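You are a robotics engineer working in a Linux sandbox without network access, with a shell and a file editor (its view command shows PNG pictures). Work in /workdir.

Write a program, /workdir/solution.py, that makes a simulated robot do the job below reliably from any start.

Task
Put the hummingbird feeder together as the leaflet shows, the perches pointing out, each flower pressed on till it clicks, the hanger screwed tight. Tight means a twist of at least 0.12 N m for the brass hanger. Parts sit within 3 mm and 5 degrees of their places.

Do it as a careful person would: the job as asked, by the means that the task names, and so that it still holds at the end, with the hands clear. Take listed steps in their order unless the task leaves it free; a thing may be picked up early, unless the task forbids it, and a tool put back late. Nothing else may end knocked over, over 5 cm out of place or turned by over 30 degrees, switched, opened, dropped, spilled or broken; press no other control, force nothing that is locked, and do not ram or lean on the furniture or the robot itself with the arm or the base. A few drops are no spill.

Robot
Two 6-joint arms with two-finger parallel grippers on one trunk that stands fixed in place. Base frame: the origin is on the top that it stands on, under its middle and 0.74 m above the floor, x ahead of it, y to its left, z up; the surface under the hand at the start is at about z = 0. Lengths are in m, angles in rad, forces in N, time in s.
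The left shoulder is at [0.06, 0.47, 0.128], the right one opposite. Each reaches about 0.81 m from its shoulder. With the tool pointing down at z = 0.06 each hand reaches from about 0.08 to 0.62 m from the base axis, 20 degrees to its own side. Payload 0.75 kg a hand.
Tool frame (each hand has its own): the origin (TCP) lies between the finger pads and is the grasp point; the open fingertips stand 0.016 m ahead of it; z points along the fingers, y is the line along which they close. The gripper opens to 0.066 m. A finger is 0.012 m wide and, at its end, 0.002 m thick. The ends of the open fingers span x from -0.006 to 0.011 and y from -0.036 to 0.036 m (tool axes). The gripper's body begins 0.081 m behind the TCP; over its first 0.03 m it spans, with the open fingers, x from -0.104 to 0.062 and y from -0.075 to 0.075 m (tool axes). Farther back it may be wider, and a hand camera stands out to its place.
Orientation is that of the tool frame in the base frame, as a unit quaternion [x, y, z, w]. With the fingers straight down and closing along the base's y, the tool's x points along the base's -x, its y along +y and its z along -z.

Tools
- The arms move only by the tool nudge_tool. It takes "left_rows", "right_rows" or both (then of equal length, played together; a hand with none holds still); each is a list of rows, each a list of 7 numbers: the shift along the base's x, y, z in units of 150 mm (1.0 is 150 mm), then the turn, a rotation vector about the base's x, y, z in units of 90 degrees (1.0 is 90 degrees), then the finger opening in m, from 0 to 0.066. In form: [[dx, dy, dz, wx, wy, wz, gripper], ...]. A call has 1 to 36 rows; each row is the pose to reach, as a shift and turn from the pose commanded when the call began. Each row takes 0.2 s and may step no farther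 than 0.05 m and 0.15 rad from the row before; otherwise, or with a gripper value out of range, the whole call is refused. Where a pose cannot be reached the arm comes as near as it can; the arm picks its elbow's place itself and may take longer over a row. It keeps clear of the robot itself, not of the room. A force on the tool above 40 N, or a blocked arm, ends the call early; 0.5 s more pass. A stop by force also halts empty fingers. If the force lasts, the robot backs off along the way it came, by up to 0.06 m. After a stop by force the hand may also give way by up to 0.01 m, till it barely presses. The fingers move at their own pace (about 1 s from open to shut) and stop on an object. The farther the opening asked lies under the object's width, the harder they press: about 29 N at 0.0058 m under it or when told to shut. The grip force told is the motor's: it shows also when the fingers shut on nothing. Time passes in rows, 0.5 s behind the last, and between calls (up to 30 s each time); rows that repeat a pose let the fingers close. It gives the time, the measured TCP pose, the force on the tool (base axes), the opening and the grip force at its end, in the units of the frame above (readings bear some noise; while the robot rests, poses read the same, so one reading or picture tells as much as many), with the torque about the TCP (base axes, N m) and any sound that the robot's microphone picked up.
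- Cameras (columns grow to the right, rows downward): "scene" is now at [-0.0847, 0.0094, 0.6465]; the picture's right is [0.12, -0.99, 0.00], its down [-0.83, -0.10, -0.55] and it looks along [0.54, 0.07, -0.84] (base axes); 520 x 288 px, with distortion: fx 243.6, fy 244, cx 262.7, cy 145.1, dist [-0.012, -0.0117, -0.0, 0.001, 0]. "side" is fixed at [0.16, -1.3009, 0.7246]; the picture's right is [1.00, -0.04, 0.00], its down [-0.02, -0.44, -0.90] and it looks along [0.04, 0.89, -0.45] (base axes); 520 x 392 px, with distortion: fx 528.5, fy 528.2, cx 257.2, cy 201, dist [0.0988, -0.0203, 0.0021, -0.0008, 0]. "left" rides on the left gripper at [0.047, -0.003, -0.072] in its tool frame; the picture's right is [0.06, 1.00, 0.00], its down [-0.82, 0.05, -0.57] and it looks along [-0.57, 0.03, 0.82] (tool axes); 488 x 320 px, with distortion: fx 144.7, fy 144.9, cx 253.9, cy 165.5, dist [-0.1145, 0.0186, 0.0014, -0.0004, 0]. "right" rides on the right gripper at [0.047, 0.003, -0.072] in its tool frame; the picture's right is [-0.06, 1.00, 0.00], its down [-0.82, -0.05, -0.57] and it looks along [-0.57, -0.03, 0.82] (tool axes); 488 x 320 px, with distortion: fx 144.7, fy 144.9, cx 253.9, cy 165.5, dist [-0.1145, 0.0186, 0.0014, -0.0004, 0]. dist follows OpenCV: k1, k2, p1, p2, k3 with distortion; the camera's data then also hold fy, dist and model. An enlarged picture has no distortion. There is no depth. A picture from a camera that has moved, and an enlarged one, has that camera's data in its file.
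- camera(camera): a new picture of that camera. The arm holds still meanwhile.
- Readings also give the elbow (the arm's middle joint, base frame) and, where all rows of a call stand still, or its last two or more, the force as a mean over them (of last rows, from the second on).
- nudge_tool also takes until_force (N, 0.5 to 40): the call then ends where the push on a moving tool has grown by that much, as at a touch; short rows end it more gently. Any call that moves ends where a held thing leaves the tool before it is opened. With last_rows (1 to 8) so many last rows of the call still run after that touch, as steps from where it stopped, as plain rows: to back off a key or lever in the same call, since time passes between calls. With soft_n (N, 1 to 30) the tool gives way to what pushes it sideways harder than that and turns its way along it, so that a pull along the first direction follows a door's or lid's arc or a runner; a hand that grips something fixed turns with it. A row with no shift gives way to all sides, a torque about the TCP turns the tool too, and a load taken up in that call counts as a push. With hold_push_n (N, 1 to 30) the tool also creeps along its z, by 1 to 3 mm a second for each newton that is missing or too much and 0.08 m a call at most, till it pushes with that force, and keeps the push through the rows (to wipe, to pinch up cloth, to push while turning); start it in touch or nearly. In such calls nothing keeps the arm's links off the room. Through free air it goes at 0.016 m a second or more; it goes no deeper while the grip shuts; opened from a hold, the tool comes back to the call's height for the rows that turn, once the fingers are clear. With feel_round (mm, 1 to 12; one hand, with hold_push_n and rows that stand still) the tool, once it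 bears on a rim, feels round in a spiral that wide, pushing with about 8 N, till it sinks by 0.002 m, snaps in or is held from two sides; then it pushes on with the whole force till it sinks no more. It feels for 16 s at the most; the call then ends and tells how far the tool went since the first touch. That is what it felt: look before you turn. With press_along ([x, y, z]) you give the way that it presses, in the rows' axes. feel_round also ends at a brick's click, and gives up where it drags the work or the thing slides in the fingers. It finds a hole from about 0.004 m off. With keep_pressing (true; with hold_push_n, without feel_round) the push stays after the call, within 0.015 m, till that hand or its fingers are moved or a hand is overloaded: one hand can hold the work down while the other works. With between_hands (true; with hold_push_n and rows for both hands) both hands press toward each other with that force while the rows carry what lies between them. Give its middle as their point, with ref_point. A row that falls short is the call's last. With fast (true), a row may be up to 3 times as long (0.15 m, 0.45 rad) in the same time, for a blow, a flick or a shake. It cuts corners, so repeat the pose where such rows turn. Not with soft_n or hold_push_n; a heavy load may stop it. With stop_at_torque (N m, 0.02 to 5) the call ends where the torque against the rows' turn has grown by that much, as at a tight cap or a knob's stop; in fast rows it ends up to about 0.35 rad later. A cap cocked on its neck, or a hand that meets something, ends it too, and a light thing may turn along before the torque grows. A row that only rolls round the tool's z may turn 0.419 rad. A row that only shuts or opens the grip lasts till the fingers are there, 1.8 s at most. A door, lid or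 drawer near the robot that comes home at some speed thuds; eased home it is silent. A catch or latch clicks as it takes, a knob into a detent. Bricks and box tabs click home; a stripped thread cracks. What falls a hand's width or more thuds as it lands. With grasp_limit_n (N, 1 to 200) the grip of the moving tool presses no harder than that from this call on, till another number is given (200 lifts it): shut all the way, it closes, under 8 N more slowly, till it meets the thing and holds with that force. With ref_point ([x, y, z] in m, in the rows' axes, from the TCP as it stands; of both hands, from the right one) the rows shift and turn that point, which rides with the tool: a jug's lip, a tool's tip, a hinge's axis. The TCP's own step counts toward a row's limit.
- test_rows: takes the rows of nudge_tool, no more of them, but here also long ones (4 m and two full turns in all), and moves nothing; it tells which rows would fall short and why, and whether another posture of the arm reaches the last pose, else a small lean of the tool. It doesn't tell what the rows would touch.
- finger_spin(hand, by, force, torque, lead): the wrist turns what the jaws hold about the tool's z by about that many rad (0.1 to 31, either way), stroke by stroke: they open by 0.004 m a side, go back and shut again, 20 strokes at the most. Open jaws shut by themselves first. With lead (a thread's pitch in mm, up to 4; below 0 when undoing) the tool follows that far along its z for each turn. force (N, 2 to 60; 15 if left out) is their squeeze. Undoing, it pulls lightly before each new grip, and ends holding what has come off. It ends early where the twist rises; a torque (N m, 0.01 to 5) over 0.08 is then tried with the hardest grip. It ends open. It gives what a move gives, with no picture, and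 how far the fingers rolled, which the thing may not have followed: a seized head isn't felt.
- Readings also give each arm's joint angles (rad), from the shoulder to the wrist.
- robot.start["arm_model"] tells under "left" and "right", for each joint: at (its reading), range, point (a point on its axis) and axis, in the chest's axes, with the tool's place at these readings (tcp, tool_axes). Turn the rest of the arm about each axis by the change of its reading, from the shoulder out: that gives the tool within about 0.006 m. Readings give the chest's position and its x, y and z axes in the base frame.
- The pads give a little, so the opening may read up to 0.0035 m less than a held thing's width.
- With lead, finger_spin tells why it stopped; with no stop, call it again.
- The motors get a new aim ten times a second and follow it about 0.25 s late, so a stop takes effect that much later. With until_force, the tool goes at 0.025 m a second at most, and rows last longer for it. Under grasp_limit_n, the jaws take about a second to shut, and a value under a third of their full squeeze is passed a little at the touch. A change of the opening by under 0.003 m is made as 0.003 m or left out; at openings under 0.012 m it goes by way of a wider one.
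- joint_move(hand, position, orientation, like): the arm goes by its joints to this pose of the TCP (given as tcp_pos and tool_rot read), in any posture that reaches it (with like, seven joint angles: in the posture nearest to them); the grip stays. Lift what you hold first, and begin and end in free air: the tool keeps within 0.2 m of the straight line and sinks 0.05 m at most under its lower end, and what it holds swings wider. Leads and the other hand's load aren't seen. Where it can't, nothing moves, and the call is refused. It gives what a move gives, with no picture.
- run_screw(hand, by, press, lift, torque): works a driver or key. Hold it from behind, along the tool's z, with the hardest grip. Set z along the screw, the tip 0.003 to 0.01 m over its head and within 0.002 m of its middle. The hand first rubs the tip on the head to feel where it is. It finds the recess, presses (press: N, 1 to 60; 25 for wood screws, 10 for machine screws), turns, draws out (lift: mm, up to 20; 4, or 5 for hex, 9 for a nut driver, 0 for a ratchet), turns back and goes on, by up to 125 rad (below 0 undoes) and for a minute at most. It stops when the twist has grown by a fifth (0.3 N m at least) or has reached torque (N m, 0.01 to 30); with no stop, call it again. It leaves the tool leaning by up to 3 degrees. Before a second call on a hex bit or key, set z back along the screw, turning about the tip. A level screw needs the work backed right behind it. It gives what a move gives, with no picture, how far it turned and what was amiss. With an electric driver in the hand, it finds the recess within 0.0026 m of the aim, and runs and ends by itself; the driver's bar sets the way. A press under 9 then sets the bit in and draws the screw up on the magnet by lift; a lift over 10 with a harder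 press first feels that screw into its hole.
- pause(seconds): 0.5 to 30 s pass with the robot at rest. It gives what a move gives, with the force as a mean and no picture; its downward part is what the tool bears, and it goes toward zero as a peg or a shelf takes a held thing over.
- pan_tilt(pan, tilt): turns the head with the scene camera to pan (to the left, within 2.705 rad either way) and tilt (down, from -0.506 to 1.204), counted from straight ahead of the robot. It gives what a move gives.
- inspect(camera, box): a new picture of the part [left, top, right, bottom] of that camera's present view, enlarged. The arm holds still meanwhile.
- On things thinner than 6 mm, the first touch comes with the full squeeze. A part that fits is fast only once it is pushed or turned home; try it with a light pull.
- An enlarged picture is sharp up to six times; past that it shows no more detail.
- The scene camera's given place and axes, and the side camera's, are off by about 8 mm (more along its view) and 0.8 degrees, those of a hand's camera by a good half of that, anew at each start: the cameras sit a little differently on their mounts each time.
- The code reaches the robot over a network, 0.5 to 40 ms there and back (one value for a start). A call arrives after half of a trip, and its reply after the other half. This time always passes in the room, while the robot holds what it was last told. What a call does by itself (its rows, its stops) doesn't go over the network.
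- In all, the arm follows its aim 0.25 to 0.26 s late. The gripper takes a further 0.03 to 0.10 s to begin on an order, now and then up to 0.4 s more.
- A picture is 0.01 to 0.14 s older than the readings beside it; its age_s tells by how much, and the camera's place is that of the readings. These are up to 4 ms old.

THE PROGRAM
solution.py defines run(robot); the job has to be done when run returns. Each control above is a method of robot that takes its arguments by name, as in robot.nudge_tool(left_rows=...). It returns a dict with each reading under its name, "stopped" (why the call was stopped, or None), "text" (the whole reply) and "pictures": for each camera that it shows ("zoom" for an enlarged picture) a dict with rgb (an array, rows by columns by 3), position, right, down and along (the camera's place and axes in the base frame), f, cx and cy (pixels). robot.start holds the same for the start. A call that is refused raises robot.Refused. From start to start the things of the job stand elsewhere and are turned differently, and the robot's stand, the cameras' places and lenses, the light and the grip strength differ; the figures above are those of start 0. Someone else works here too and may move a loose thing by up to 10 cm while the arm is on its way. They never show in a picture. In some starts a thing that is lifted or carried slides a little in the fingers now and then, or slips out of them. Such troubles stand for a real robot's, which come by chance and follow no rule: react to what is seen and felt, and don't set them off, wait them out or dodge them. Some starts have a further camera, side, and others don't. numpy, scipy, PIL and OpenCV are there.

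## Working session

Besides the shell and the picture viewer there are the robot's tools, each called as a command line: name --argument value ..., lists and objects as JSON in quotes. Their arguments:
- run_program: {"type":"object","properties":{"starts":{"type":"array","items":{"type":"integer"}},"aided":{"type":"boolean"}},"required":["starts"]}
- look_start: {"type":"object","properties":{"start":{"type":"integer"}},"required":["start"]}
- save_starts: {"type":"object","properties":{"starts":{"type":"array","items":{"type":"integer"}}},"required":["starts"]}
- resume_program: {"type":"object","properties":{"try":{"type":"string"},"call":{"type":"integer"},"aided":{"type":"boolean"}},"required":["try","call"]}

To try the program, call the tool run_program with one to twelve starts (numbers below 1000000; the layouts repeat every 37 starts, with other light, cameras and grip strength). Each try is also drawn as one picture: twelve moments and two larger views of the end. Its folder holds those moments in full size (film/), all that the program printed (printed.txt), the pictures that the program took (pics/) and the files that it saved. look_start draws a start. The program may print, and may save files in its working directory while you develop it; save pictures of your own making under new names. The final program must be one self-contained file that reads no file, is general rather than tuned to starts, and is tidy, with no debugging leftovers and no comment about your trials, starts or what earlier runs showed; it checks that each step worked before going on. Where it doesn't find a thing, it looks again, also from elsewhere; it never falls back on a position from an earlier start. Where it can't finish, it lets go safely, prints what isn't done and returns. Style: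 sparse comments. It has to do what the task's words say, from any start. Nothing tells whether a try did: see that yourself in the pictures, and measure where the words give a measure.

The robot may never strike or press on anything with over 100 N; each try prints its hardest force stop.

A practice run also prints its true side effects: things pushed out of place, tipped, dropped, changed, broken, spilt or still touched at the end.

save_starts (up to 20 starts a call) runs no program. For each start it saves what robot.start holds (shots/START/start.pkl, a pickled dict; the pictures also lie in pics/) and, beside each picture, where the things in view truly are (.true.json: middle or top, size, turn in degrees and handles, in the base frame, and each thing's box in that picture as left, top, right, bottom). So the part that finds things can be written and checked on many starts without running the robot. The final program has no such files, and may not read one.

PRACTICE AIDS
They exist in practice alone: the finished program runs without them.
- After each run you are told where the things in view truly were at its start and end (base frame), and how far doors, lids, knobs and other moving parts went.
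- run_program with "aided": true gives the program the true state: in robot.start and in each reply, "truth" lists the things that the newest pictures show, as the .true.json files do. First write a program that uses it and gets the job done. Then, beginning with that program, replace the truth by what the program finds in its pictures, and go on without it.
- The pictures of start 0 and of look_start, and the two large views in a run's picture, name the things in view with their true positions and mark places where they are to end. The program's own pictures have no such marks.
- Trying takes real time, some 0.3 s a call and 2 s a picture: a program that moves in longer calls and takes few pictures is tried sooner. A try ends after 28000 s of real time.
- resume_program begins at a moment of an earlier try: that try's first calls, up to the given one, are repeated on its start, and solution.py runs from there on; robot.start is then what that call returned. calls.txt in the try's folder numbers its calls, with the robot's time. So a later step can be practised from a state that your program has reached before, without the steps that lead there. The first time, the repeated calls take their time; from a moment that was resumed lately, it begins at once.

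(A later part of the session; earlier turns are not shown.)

run_program --starts '[46,47,49,50,17,18,19,37]' --aided true

```text
start 46: the program ran to its end; ended at 1241 s after 979 calls; force stops 0; side effects: none; picture: runs/040_start46/film.png
truly, at the start (base frame, m): nectar basin middle [0.349, 0.12, 0.047], turned -139.0 degrees; feeder perch middle [0.193, 0.293, 0.018], turned 90.0 degrees; feeder perch middle [0.191, 0.406, 0.018], turned 170.0 degrees; feeder perch middle [0.267, 0.296, 0.018], turned -81.0 degrees; feeder perch middle [0.468, 0.436, 0.017], turned -55.0 degrees; basin gasket middle [0.391, 0.314, 0.015], turned -90.0 degrees; feeder cover middle [0.38, -0.15, 0.027], turned -90.0 degrees; bee guard middle [0.311, -0.255, 0.023], turned -162.0 degrees; bee guard middle [0.261, -0.091, 0.023], turned 39.0 degrees; bee guard middle [0.4, -0.052, 0.023], turned 142.0 degrees; bee guard middle [0.265, -0.225, 0.024], turned -90.0 degrees; ant moat middle [0.355, 0.432, 0.023], turned -90.0 degrees; feeder flower middle [0.122, -0.084, 0.011], turned -18.0 degrees; feeder flower middle [0.197, 0.05, 0.011], turned 38.0 degrees; feeder flower middle [0.144, -0.261, 0.011], turned 33.0 degrees; feeder flower middle [0.223, -0.143, 0.021], turned -33.0 degrees
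truly, at the end (base frame, m): nectar basin middle [0.182, 0.085, 0.047], turned -173.0 degrees; feeder perch middle [0.257, 0.026, 0.019], turned -38.0 degrees; feeder perch middle [0.106, 0.145, 0.016], turned 142.0 degrees; feeder perch middle [0.122, 0.01, 0.016], turned -128.0 degrees; feeder perch middle [0.241, 0.161, 0.016], turned 52.0 degrees; basin gasket middle [0.181, 0.085, 0.027], turned 172.0 degrees; feeder cover middle [0.181, 0.086, 0.044], turned -83.0 degrees; bee guard middle [0.217, 0.057, 0.042], turned 72.0 degrees; bee guard middle [0.21, 0.121, 0.042], turned 7.0 degrees; bee guard middle [0.153, 0.05, 0.042], turned -170.0 degrees; bee guard middle [0.146, 0.114, 0.042], turned 85.0 degrees; ant moat middle [0.264, -0.014, 0.024], turned -81.0 degrees; feeder flower middle [0.218, 0.057, 0.048], turned 163.0 degrees; feeder flower middle [0.21, 0.121, 0.048], turned 34.0 degrees; feeder flower middle [0.145, 0.114, 0.048], turned 145.0 degrees; feeder flower middle [0.153, 0.049, 0.048], turned 103.0 degrees
Trying again: the fingers did not get the basin
No perch sits well on the seat.
Done: the feeder is together and the hanger is tight.
RESULT real 2009 s

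start 47: the program crashed; ended at 888 s after 744 calls; force stops 0; side effects: none; picture: runs/040_start47/film.png
truly, at the start (base frame, m): nectar basin middle [0.279, 0.02, 0.047], turned -95.0 degrees; feeder perch middle [0.176, 0.26, 0.018], turned 142.0 degrees; feeder perch middle [0.193, 0.333, 0.018], turned 90.0 degrees; feeder perch middle [0.25, 0.278, 0.018], turned 88.0 degrees; feeder perch middle [0.259, 0.367, 0.018], turned -108.0 degrees; basin gasket middle [0.391, 0.264, 0.015], turned -90.0 degrees; feeder cover middle [0.374, -0.206, 0.027], turned -89.0 degrees; bee guard middle [0.381, -0.105, 0.023], turned -81.0 degrees; bee guard middle [0.423, -0.076, 0.013], turned 17.0 degrees; bee guard middle [0.318, -0.303, 0.023], turned 14.0 degrees; bee guard middle [0.345, -0.081, 0.007], turned 1.0 degrees; ant moat middle [0.355, 0.382, 0.023], turned -90.0 degrees; feeder flower middle [0.138, -0.179, 0.014], turned 147.0 degrees; feeder flower middle [0.15, -0.024, 0.011], turned -14.0 degrees; feeder flower middle [0.116, -0.271, 0.011], turned 38.0 degrees; feeder flower middle [0.212, -0.243, 0.021], turned -79.0 degrees
truly, at the end (base frame, m): nectar basin middle [0.277, 0.028, 0.047], turned -83.0 degrees; feeder perch middle [0.201, 0.088, 0.016], turned 142.0 degrees; feeder perch middle [0.352, -0.032, 0.016], turned -38.0 degrees; feeder perch middle [0.336, 0.104, 0.016], turned 52.0 degrees; feeder perch middle [0.216, -0.047, 0.016], turned -128.0 degrees; basin gasket middle [0.277, 0.028, 0.035], turned -122.0 degrees; feeder cover middle [0.277, 0.028, 0.052], turned -84.0 degrees; bee guard middle [0.38, -0.106, 0.023], turned -80.0 degrees; bee guard middle [0.423, -0.076, 0.013], turned 17.0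 degrees; bee guard middle [0.318, -0.305, 0.023], turned 14.0 degrees; bee guard middle [0.345, -0.081, 0.007], turned 1.0 degrees; ant moat middle [0.356, 0.382, 0.023], turned -90.0 degrees; feeder flower middle [0.138, -0.179, 0.014], turned 147.0 degrees; feeder flower middle [0.15, -0.024, 0.011], turned -14.0 degrees; feeder flower middle [0.116, -0.271, 0.011], turned 38.0 degrees; feeder flower middle [0.212, -0.245, 0.021], turned -78.0 degrees
No gasket sits well on the seat.
Trying again: the fingers did not get the gasket
No gasket sits well on the seat.
Trying again: the fingers did not get the gasket
Trying again: the fingers did not get the gasket
Trying again: the gasket sits badly in the fingers
Trying again: the gasket sits badly in the fingers
Trying again: the gasket does not go onto its seat
Trying again: the gasket is not where it was
Trying again: the gasket sits badly in the fingers
No cover sits well on the seat.
No cover sits well on the seat.
No cover sits well on the seat.
too many troubles

start 49: the program ran to its end; ended at 1177 s after 975 calls; force stops 0; side effects: none; picture: runs/040_start49/film.png
truly, at the start (base frame, m): nectar basin middle [0.299, -0.011, 0.047], turned -79.0 degrees; feeder perch middle [0.267, 0.2, 0.018], turned -172.0 degrees; feeder perch middle [0.176, 0.195, 0.018], turned -47.0 degrees; feeder perch middle [0.258, 0.127, 0.014], turned -67.0 degrees; feeder perch middle [0.193, 0.292, 0.018], turned -147.0 degrees; basin gasket middle [0.391, 0.214, 0.015], turned -90.0 degrees; feeder cover middle [0.38, -0.25, 0.027], turned -90.0 degrees; bee guard middle [0.284, -0.326, 0.023], turned 89.0 degrees; bee guard middle [0.401, -0.151, 0.023], turned 73.0 degrees; bee guard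 middle [0.283, -0.244, 0.023], turned 156.0 degrees; bee guard middle [0.363, -0.132, 0.013], turned -48.0 degrees; ant moat middle [0.341, 0.34, 0.023], turned 80.0 degrees; feeder flower middle [0.129, -0.149, 0.011], turned 52.0 degrees; feeder flower middle [0.132, -0.209, 0.011], turned -14.0 degrees; feeder flower middle [0.141, -0.337, 0.011], turned -5.0 degrees; feeder flower middle [0.231, -0.296, 0.021], turned 21.0 degrees
truly, at the end (base frame, m): nectar basin middle [0.19, 0.014, 0.047], turned -102.0 degrees; feeder perch middle [0.27, 0.066, 0.016], turned 33.0 degrees; feeder perch middle [0.137, 0.094, 0.016], turned 123.0 degrees; feeder perch middle [0.242, -0.067, 0.016], turned -57.0 degrees; feeder perch middle [0.109, -0.039, 0.016], turned -147.0 degrees; basin gasket middle [0.19, 0.014, 0.027], turned -57.0 degrees; feeder cover middle [0.19, 0.014, 0.043], turned -102.0 degrees; bee guard middle [0.215, -0.024, 0.042], turned 20.0 degrees; bee guard middle [0.152, -0.011, 0.042], turned -101.0 degrees; bee guard middle [0.228, 0.038, 0.042], turned 142.0 degrees; bee guard middle [0.165, 0.052, 0.042], turned -60.0 degrees; ant moat middle [0.19, 0.013, 0.073], turned 74.0 degrees; feeder flower middle [0.215, -0.025, 0.048], turned -39.0 degrees; feeder flower middle [0.228, 0.039, 0.048], turned -21.0 degrees; feeder flower middle [0.164, 0.052, 0.048], turned 69.0 degrees; feeder flower middle [0.151, -0.011, 0.048], turned 127.0 degrees
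Trying again: the gasket is not where it was
Done: the feeder is together and the hanger is tight.
RESULT real 1921 s

start 50: the program ran to its end; ended at 1268 s after 991 calls; force stops 1, the hardest at 40 N; side effects: none; picture: runs/040_start50/film.png
truly, at the start (base frame, m): nectar basin middle [0.314, 0.118, 0.047], turned 156.0 degrees; feeder perch middle [0.193, 0.293, 0.018], turned 90.0 degrees; feeder perch middle [0.204, 0.437, 0.018], turned 4.0 degrees; feeder perch middle [0.264, 0.311, 0.018], turned 81.0 degrees; feeder perch middle [0.268, 0.383, 0.018], turned 90.0 degrees; basin gasket middle [0.391, 0.314, 0.015], turned -90.0 degrees; feeder cover middle [0.38, -0.15, 0.027], turned -90.0 degrees; bee guard middle [0.276, -0.051, 0.023], turned 67.0 degrees; bee guard middle [0.4, -0.034, 0.013], turned -83.0 degrees; bee guard middle [0.476, -0.134, 0.013], turned 111.0 degrees; bee guard middle [0.263, -0.243, 0.023], turned -123.0 degrees; ant moat middle [0.273, 0.452, 0.023], turned -72.0 degrees; feeder flower middle [0.145, 0.01, 0.011], turned 89.0 degrees; feeder flower middle [0.223, -0.021, 0.011], turned 134.0 degrees; feeder flower middle [0.119, -0.136, 0.011], turned 115.0 degrees; feeder flower middle [0.114, -0.22, 0.011], turned 81.0 degrees
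truly, at the end (base frame, m): nectar basin middle [0.257, 0.089, 0.047], turned 174.0 degrees; feeder perch middle [0.332, 0.149, 0.016], turned 38.0 degrees; feeder perch middle [0.197, 0.164, 0.016], turned 127.0 degrees; feeder perch middle [0.182, 0.028, 0.016], turned -142.0 degrees; feeder perch middle [0.317, 0.014, 0.016], turned -53.0 degrees; basin gasket middle [0.257, 0.089, 0.027], turned 176.0 degrees; feeder cover middle [0.257, 0.088, 0.044], turned -96.0 degrees; bee guard middle [0.293, 0.117, 0.042], turned 26.0 degrees; bee guard middle [0.228, 0.125, 0.042], turned -66.0 degrees; bee guard middle [0.221, 0.06, 0.042], turned 152.0 degrees; bee guard middle [0.286, 0.053, 0.042], turned 87.0 degrees; ant moat middle [0.215, 0.253, 0.023], turned 70.0 degrees; feeder flower middle [0.221, 0.06, 0.048], turned -167.0 degrees; feeder flower middle [0.228, 0.124, 0.048], turned 39.0 degrees; feeder flower middle [0.286, 0.053, 0.048], turned -81.0 degrees; feeder flower middle [0.293, 0.118, 0.048], turned -60.0 degrees
Trying again: the perch does not go onto its seat
No perch sits well on the seat.
Trying again: the flower does not go onto its seat
Trying again: the fingers did not get the basin
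Done: the feeder is together and the hanger is tight.
RESULT real 1902 s

start 17: the program ran to its end; ended at 1319 s after 1083 calls; force stops 0; side effects: none; picture: runs/040_start17/film.png
truly, at the start (base frame, m): nectar basin middle [0.244, 0.008, 0.047], turned 85.0 degrees; feeder perch middle [0.151, 0.188, 0.014], turned -134.0 degrees; feeder perch middle [0.275, 0.258, 0.018], turned -104.0 degrees; feeder perch middle [0.194, 0.355, 0.018], turned 97.0 degrees; feeder perch middle [0.258, 0.126, 0.012], turned -170.0 degrees; basin gasket middle [0.391, 0.214, 0.015], turned -90.0 degrees; feeder cover middle [0.45, -0.309, 0.025], turned -179.0 degrees; bee guard middle [0.408, -0.194, 0.023], turned -4.0 degrees; bee guard middle [0.294, -0.428, 0.006], turned -127.0 degrees; bee guard middle [0.398, -0.126, 0.013], turned 145.0 degrees; bee guard middle [0.275, -0.124, 0.006], turned -178.0 degrees; ant moat middle [0.387, 0.332, 0.023], turned 154.0 degrees; feeder flower middle [0.161, -0.127, 0.014], turned -158.0 degrees; feeder flower middle [0.229, -0.111, 0.011], turned -32.0 degrees; feeder flower middle [0.135, -0.246, 0.011], turned 0.0 degrees; feeder flower middle [0.134, -0.341, 0.014], turned 94.0 degrees
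truly, at the end (base frame, m): nectar basin middle [0.169, 0.019, 0.047], turned 84.0 degrees; feeder perch middle [0.23, -0.056, 0.016], turned -51.0 degrees; feeder perch middle [0.243, 0.08, 0.016], turned 39.0 degrees; feeder perch middle [0.108, 0.093, 0.016], turned 129.0 degrees; feeder perch middle [0.095, -0.043, 0.016], turned -141.0 degrees; basin gasket middle [0.169, 0.019, 0.027], turned 159.0 degrees; feeder cover middle [0.169, 0.018, 0.043], turned 174.0 degrees; bee guard middle [0.198, -0.016, 0.042], turned -88.0 degrees; bee guard middle [0.134, -0.01, 0.042], turned -153.0 degrees; bee guard middle [0.14, 0.054, 0.042], turned 173.0 degrees; bee guard middle [0.204, 0.048, 0.042], turned 109.0 degrees; ant moat middle [0.169, 0.019, 0.073], turned 145.0 degrees; feeder flower middle [0.198, -0.017, 0.048], turned 178.0 degrees; feeder flower middle [0.133, -0.011, 0.048], turned 90.0 degrees; feeder flower middle [0.14, 0.054, 0.048], turned 76.0 degrees; feeder flower middle [0.204, 0.048, 0.048], turned 78.0 degrees
Trying again: the fingers did not get the flower
Trying again: the fingers did not get the flower
Trying again: the fingers did not get the flower
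Trying again: the fingers did not get the flower
Done: the feeder is together and the hanger is tight.
RESULT real 2005 s

start 18: the program crashed; ended at 887 s after 705 calls; force stops 0; side effects: none; picture: runs/040_start18/film.png
truly, at the start (base frame, m): nectar basin middle [0.312, 0.044, 0.047], turned 42.0 degrees; feeder perch middle [0.193, 0.243, 0.018], turned 90.0 degrees; feeder perch middle [0.157, 0.354, 0.015], turned -164.0 degrees; feeder perch middle [0.268, 0.243, 0.018], turned 90.0 degrees; feeder perch middle [0.268, 0.333, 0.018], turned 90.0 degrees; basin gasket middle [0.391, 0.264, 0.015], turned -90.0 degrees; feeder cover middle [0.442, -0.275, 0.025], turned 26.0 degrees; bee guard middle [0.28, -0.075, 0.006], turned 79.0 degrees; bee guard middle [0.386, -0.129, 0.023], turned -72.0 degrees; bee guard middle [0.327, -0.083, 0.013], turned -57.0 degrees; bee guard middle [0.384, -0.098, 0.023], turned 82.0 degrees; ant moat middle [0.355, 0.382, 0.023], turned -90.0 degrees; feeder flower middle [0.167, -0.03, 0.011], turned 95.0 degrees; feeder flower middle [0.131, -0.122, 0.011], turned -94.0 degrees; feeder flower middle [0.135, -0.265, 0.011], turned 112.0 degrees; feeder flower middle [0.197, -0.193, 0.021], turned -62.0 degrees
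truly, at the end (base frame, m): nectar basin middle [0.289, 0.043, 0.047], turned 17.0 degrees; feeder perch middle [0.337, 0.154, 0.008], turned 69.0 degrees; feeder perch middle [0.244, -0.043, 0.016], turned -118.0 degrees; feeder perch middle [0.374, -0.002, 0.016], turned -28.0 degrees; feeder perch middle [0.203, 0.088, 0.016], turned 152.0 degrees; basin gasket middle [0.288, 0.042, 0.027], turned -9.0 degrees; feeder cover middle [0.289, 0.043, 0.044], turned 107.0 degrees; bee guard middle [0.28, -0.075, 0.006], turned 79.0 degrees; bee guard middle [0.267, 0.002, 0.042], turned 177.0 degrees; bee guard middle [0.248, 0.065, 0.042], turned -115.0 degrees; bee guard middle [0.329, 0.022, 0.042], turned 120.0 degrees; ant moat middle [0.355, 0.382, 0.023], turned -90.0 degrees; feeder flower middle [0.167, -0.03, 0.011], turned 95.0 degrees; feeder flower middle [0.131, -0.122, 0.011], turned -94.0 degrees; feeder flower middle [0.135, -0.265, 0.011], turned 112.0 degrees; feeder flower middle [0.197, -0.193, 0.021], turned -62.0 degrees
Trying again: the left arm was stopped: stopped in row 6 (left hand): the held thing left the tool; the commanded pose is now the measured one
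No cover sits well on the seat.
Trying again: the left arm was stopped: stopped in row 8 (left hand): the held thing left the tool; the commanded pose is now the measured one
Trying again: the left arm was stopped: stopped in row 8 (left hand): the held thing left the tool; the commanded pose is now the measured one
Trying again: the right arm finds no way to [ 105. -367.  124.]
Trying again: the right arm finds no way to [ 270. -560.  200.]
Trying again: the right arm finds no way to [ 270. -560.  200.]
Trying again: the right arm finds no way to [ 270. -560.  200.]
Trying again: the right arm finds no way to [ 270. -560.  200.]
Trying again: the right arm finds no way to [ 270. -560.  200.]
Trying again: the right arm finds no way to [ 270. -560.  200.]
Trying again: the right arm finds no way to [ 270. -560.  200.]
Trying again: the right arm finds no way to [ 270. -560.  200.]
too many troubles

start 19: the program ran to its end; ended at 1177 s after 969 calls; force stops 0; side effects: none; picture: runs/040_start19/film.png
truly, at the start (base frame, m): nectar basin middle [0.304, 0.041, 0.047], turned -131.0 degrees; feeder perch middle [0.193, 0.243, 0.018], turned 90.0 degrees; feeder perch middle [0.375, 0.381, 0.018], turned 8.0 degrees; feeder perch middle [0.273, 0.248, 0.018], turned -66.0 degrees; feeder perch middle [0.231, 0.178, 0.014], turned 106.0 degrees; basin gasket middle [0.391, 0.264, 0.015], turned -90.0 degrees; feeder cover middle [0.392, -0.256, 0.027], turned 179.0 degrees; bee guard middle [0.352, -0.155, 0.023], turned 153.0 degrees; bee guard middle [0.239, -0.163, 0.023], turned 96.0 degrees; bee guard middle [0.32, -0.15, 0.023], turned -150.0 degrees; bee guard middle [0.328, -0.083, 0.013], turned -161.0 degrees; ant moat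 middle [0.274, 0.363, 0.023], turned 119.0 degrees; feeder flower middle [0.108, -0.023, 0.011], turned -171.0 degrees; feeder flower middle [0.176, -0.125, 0.021], turned -30.0 degrees; feeder flower middle [0.114, -0.241, 0.011], turned -123.0 degrees; feeder flower middle [0.175, -0.196, 0.021], turned -174.0 degrees
truly, at the end (base frame, m): nectar basin middle [0.171, 0.015, 0.047], turned -170.0 degrees; feeder perch middle [0.25, -0.04, 0.016], turned -35.0 degrees; feeder perch middle [0.226, 0.094, 0.016], turned 55.0 degrees; feeder perch middle [0.116, -0.065, 0.016], turned -125.0 degrees; feeder perch middle [0.091, 0.07, 0.016], turned 145.0 degrees; basin gasket middle [0.17, 0.016, 0.027], turned 163.0 degrees; feeder cover middle [0.17, 0.015, 0.043], turned -170.0 degrees; bee guard middle [0.133, 0.041, 0.042], turned -52.0 degrees; bee guard middle [0.208, -0.011, 0.042], turned 40.0 degrees; bee guard middle [0.196, 0.052, 0.042], turned 105.0 degrees; bee guard middle [0.144, -0.023, 0.042], turned -73.0 degrees; ant moat middle [0.17, 0.015, 0.073], turned 124.0 degrees; feeder flower middle [0.208, -0.011, 0.048], turned 52.0 degrees; feeder flower middle [0.144, -0.023, 0.048], turned 106.0 degrees; feeder flower middle [0.197, 0.053, 0.048], turned -23.0 degrees; feeder flower middle [0.133, 0.041, 0.048], turned -53.0 degrees
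Trying again: the bee guard is not where it was
Done: the feeder is together and the hanger is tight.
RESULT real 1842 s

start 37: the program crashed; ended at 1052 s after 983 calls; force stops 5, the hardest at 44 N; side effects: fair tee is still touched; picture: runs/040_start37/film.png
truly, at the start (base frame, m): nectar basin middle [0.201, 0.066, 0.047], turned 49.0 degrees; feeder perch middle [0.188, 0.275, 0.018], turned -79.0 degrees; feeder perch middle [0.157, 0.366, 0.013], turned -83.0 degrees; feeder perch middle [0.268, 0.243, 0.018], turned 90.0 degrees; feeder perch middle [0.219, 0.363, 0.018], turned 8.0 degrees; basin gasket middle [0.391, 0.264, 0.015], turned -90.0 degrees; feeder cover middle [0.394, -0.262, 0.027], turned 5.0 degrees; bee guard middle [0.347, -0.094, 0.023], turned -14.0 degrees; bee guard middle [0.409, -0.082, 0.013], turned -71.0 degrees; bee guard middle [0.283, -0.195, 0.023], turned -50.0 degrees; bee guard middle [0.283, -0.297, 0.023], turned 88.0 degrees; ant moat middle [0.355, 0.382, 0.023], turned -90.0 degrees; feeder flower middle [0.157, -0.08, 0.011], turned 173.0 degrees; feeder flower middle [0.135, -0.159, 0.011], turned -98.0 degrees; feeder flower middle [0.15, -0.263, 0.014], turned -83.0 degrees; feeder flower middle [0.184, -0.343, 0.014], turned 8.0 degrees
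truly, at the end (base frame, m): nectar basin middle [0.184, 0.026, 0.047], turned 5.0 degrees; feeder perch middle [0.11, 0.088, 0.016], turned 140.0 degrees; feeder perch middle [0.122, -0.047, 0.016], turned -130.0 degrees; feeder perch middle [0.246, 0.1, 0.016], turned 50.0 degrees; feeder perch middle [0.257, -0.036, 0.016], turned -40.0 degrees; basin gasket middle [0.185, 0.027, 0.027], turned -57.0 degrees; feeder cover middle [0.185, 0.027, 0.044], turned 5.0 degrees; bee guard middle [0.15, 0.056, 0.042], turned 62.0 degrees; bee guard middle [0.155, -0.008, 0.042], turned 5.0 degrees; bee guard middle [0.214, 0.062, 0.042], turned -99.0 degrees; bee guard middle [0.219, -0.003, 0.042], turned 35.0 degrees; ant moat middle [0.362, 0.378, 0.023], turned -90.0 degrees; feeder flower middle [0.149, 0.056, 0.048], turned -178.0 degrees; feeder flower middle [0.154, -0.009, 0.048], turned 133.0 degrees; feeder flower middle [0.219, -0.004, 0.048], turned -160.0 degrees; feeder flower middle [0.175, -0.34, 0.014], turned 25.0 degrees
Trying again: the left arm was stopped: stopped in row 2 (left hand): the force on the tool passed its limit at 40 N (the readings are from after the 
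Trying again: the fingers do not get round the perch
Trying again: the fingers did not get the perch
Trying again: the gasket is not where it was
Trying again: the fingers do not get round the flower
Trying again: the right arm was stopped: it fell short
Trying again: the fingers do not get round the flower
Trying again: the fingers did not get the flower
Trying again: the right arm was stopped: stopped in row 2 (right hand): the force on the tool passed its limit at 42 N (the readings are from after th
Trying again: the right arm was stopped: stopped in row 2 (right hand): the force on the tool passed its limit at 44 N (the readings are from after th
Trying again: the fingers do not get round the flower
Trying again: the right arm was stopped: stopped in row 3 (right hand): the force on the tool passed its limit at 42 N (the readings are from after th
Trying again: the right arm was stopped: stopped in row 3 (right hand): the force on the tool passed its limit at 42 N (the readings are from after th
too many troubles
```

```bash
cd /workdir && grep -n -B9 -A3 -m1 "passed its limit" runs/040_start37/log.txt | cut -c1-250; echo ...; awk '/CHECKPOINT bee guard/{f=1} f' runs/040_start37/log.txt | grep -vE "feeder #|lower|seat !|vantage|held #" | tail -62 | cut -c1-200
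```

```text
46-[ 187   209]   feeder #42 score 0.98/0.73 share 0.40 [ 1.5  1.4  0.1  0.1  0.2 -0.1]
47-[ 195   217]   lower [ 1.   0.8 18.4] [ 0.2  0.9 17.6] [-0.3  1.3 16.3] [-0.4  0.6 17.3] [-0.  -0.6 17.5] ![ 0.4  0.  11.4]F2 ![-0.3  0.4  9.1]F2
48-[ 198   219]   seat ![ 0.4 -0.3  6.9]F0 ![0.6 0.1 1.2]F2 ![0.5 0.1 0. ]F11
49-[ 203   224]   feeder #43 score 0.94/0.76 share 0.49 [-0.  -0.4 -0.1  0.2 -0.  -0.2]
50-[ 203   224]   follow perch #44 score 0.93/0.93 share 0.94 [ 0.6  0.4 -0.1  0.8  1.7  0.4]
51-[ 203   224]   confirm perch True real 241
52-[ 209   233] identify perch #45 #46 score 0.97/0.85 share 1.00 [155.2 377.6   2.4] tilt 15@94 yaw -85 TRUE [157. 365.  13.] [0.0, 0.026] 15
53-[ 216   235]   grasp left lay width 5.8 pitch 12 tilt 14 side 115 skew [ 13.   0. -20.] tests 25
54-[ 219   239]   follow perch #47 score 0.99/0.85 share 0.94 [-0.1 -0.5  0.5 -0.2  1.9  0.3]
55:[ 223   244]    >> nudge_tool stopped in row 2 (left hand): the force on the tool passed its limit at 40 N (the readings are from after the stop); the commanded pose is now the measured one
56-[ 224   245]    SHORT stopped in row 2 (le wanted [ 58.7 -31.  268.9  25.8  92.1 -75.3] q [ 57.6 -33.8 267.2  24.6  95.1 -73.7] slack 399
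57-Trying again: the left arm was stopped: stopped in row 2 (left hand): the force on the tool passed its limit at 40 N (the readings are from after the stop); the commanded pose is now the measured one
58-[ 234   251]   feeder #48 score 0.98/0.74 share 1.00 [185.8  17.5   3.2] tilt 0@137 yaw 50
...
[ 630   700] CHECKPOINT bee guard call 630 t 699.8
[ 635   700] survey #140
[ 644   709]   grasp right lay width 35.4 pitch 36 tilt 42 side 200 skew [0. 0. 0.] tests 65
[ 654   720]   picked gap 31.6 force 33.4
[ 666   740]    >> nudge_tool the right tool went since the first touch: [0.0005, -0.0028, -0.0158]
[ 666   740]    >> nudge_tool heard: snap
[ 666   740]    >> nudge_tool stopped in row 4 (right hand): it sank and bears again, or is held from two sides; the commanded pose is now the measured one
[ 677   754]   grasp right lay width 35.4 pitch 0 tilt 0 side 154 skew [0. 0. 0.] tests 66
[ 686   766]   picked gap 31.6 force 33.4
[ 708   787]    >> nudge_tool heard: snap
[ 729   804]   grasp right lay width 35.4 pitch 48 tilt 48 side 256 skew [0. 0. 0.] tests 82
[ 745   818] survey #159
[ 759   827]   grasp right lay width 35.4 pitch 36 tilt 47 side 261 skew [0. 0. 0.] tests 92
[ 763   832]    >> nudge_tool right hand out of reach, approached as far as the arm can: row 3 (row 3: the arm would meet the robot's body; short by 0.007 m and 0.0 rad)
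[ 764   832]    SHORT it fell short wanted [ -21.1   -4.2  267.5   80.5  118.8 -202.3] q [ -24.6   -6.2  264.1   77.7  122.9 -200. ] slack 383
Trying again: the right arm was stopped: it fell short
[ 774   839] survey #164
[ 783   855]   grasp right lay width 35.4 pitch 0 tilt 0 side -42 skew [0. 0. 0.] tests 94
[ 791   866]   picked gap 31.3 force 33.1
[ 800   880]    >> nudge_tool the right tool went since the first touch: [-0.0009, -0.0024, -0.0159]
[ 800   880]    >> nudge_tool heard: snap
[ 800   880]    >> nudge_tool stopped in row 4 (right hand): it sank and bears again, or is held from two sides; the commanded pose is now the measured one
[ 819   896]   grasp right lay width 35.4 pitch 48 tilt 48 side 256 skew [0. 0. 0.] tests 101
[ 827   904]   GAP 53.699999999999996 55.1
[ 834   909] survey #180
[ 846   919]   grasp right lay width 35.4 pitch 48 tilt 48 side 256 skew [0. 0. 0.] tests 109
[ 865   936] survey #185
[ 873   946]   grasp right lay width 35.4 pitch 48 tilt 48 side 246 skew [0. 0. 0.] tests 113
[ 882   954]    >> nudge_tool stopped in row 2 (right hand): the force on the tool passed its limit at 42 N (the readings are from after the stop); the commanded pose is now the measured one
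[ 883   955]    SHORT stopped in row 2 (ri wanted [  -6.8    3.5  264.    77.1  118.4 -162.7] q [ -10.4    0.8  261.9   74.6  121.5 -162.2] slack 385
Trying again: the right arm was stopped: stopped in row 2 (right hand): the force on the tool passed its limit at 42 N (the readings are from after the stop); the commanded pose is now the measured on
[ 885   957]   GAP 54.5 56.199999999999996
[ 892   962] survey #190
[ 900   971]   grasp right lay width 35.4 pitch 48 tilt 48 side 246 skew [0. 0. 0.] tests 117
[ 909   980]    >> nudge_tool stopped in row 2 (right hand): the force on the tool passed its limit at 44 N (the readings are from after the stop); the commanded pose is now the measured one
[ 910   981]    SHORT stopped in row 2 (ri wanted [  -7.2    3.8  263.9   77.1  118.6 -163.2] q [ -10.9    1.1  261.8   74.3  121.9 -162. ] slack 385
Trying again: the right arm was stopped: stopped in row 2 (right hand): the force on the tool passed its limit at 44 N (the readings are from after the stop); the commanded pose is now the measured on
[ 912   983]   GAP 54.800000000000004 56.4
[ 919   988] survey #195
[ 927   997]   grasp right lay width 35.4 pitch 48 tilt 48 side 246 skew [0. 0. 0.] tests 121
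[ 942  1009] survey #200
[ 950  1019]   grasp right lay width 35.4 pitch 48 tilt 48 side 246 skew [0. 0. 0.] tests 125
[ 957  1026]    >> nudge_tool stopped in row 3 (right hand): the force on the tool passed its limit at 42 N (the readings are from after the stop); the commanded pose is now the measured one
[ 958  1026]    SHORT stopped in row 3 (ri wanted [  -7.5    3.7  263.6   76.9  119.  -163.1] q [ -10.6    1.3  261.6   74.1  122.1 -161.5] slack 380
Trying again: the right arm was stopped: stopped in row 3 (right hand): the force on the tool passed its limit at 42 N (the readings are from after the stop); the commanded pose is now the measured on
[ 960  1028]   GAP 54.300000000000004 56.4
[ 967  1033] survey #205
[ 975  1043]   grasp right lay width 35.4 pitch 48 tilt 48 side 246 skew [0. 0. 0.] tests 129
[ 982  1051]    >> nudge_tool stopped in row 3 (right hand): the force on the tool passed its limit at 42 N (the readings are from after the stop); the commanded pose is now the measured one
[ 983  1052]    SHORT stopped in row 3 (ri wanted [  -7.3    3.5  263.7   76.9  118.9 -163.1] q [ -10.7    1.5  261.8   74.4  121.9 -162.6] slack 380
Trying again: the right arm was stopped: stopped in row 3 (right hand): the force on the tool passed its limit at 42 N (the readings are from after the stop); the commanded pose is now the measured on
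```

```bash
cd /workdir && ls && wc -l src/*.py
```

```text
__pycache__
old
pics
runs
scratch
shots
solution.py
src
start0
tools
  234 src/a_geo.py
   87 src/b_chain.py
   78 src/c_picture.py
  170 src/d_fit.py
  123 src/e_parts.py
  291 src/f_arm.py
  198 src/g_sight.py
   68 src/h_calibrate.py
  182 src/i_plan.py
  581 src/j_job.py
   10 src/z_run.py
 2022 total
```

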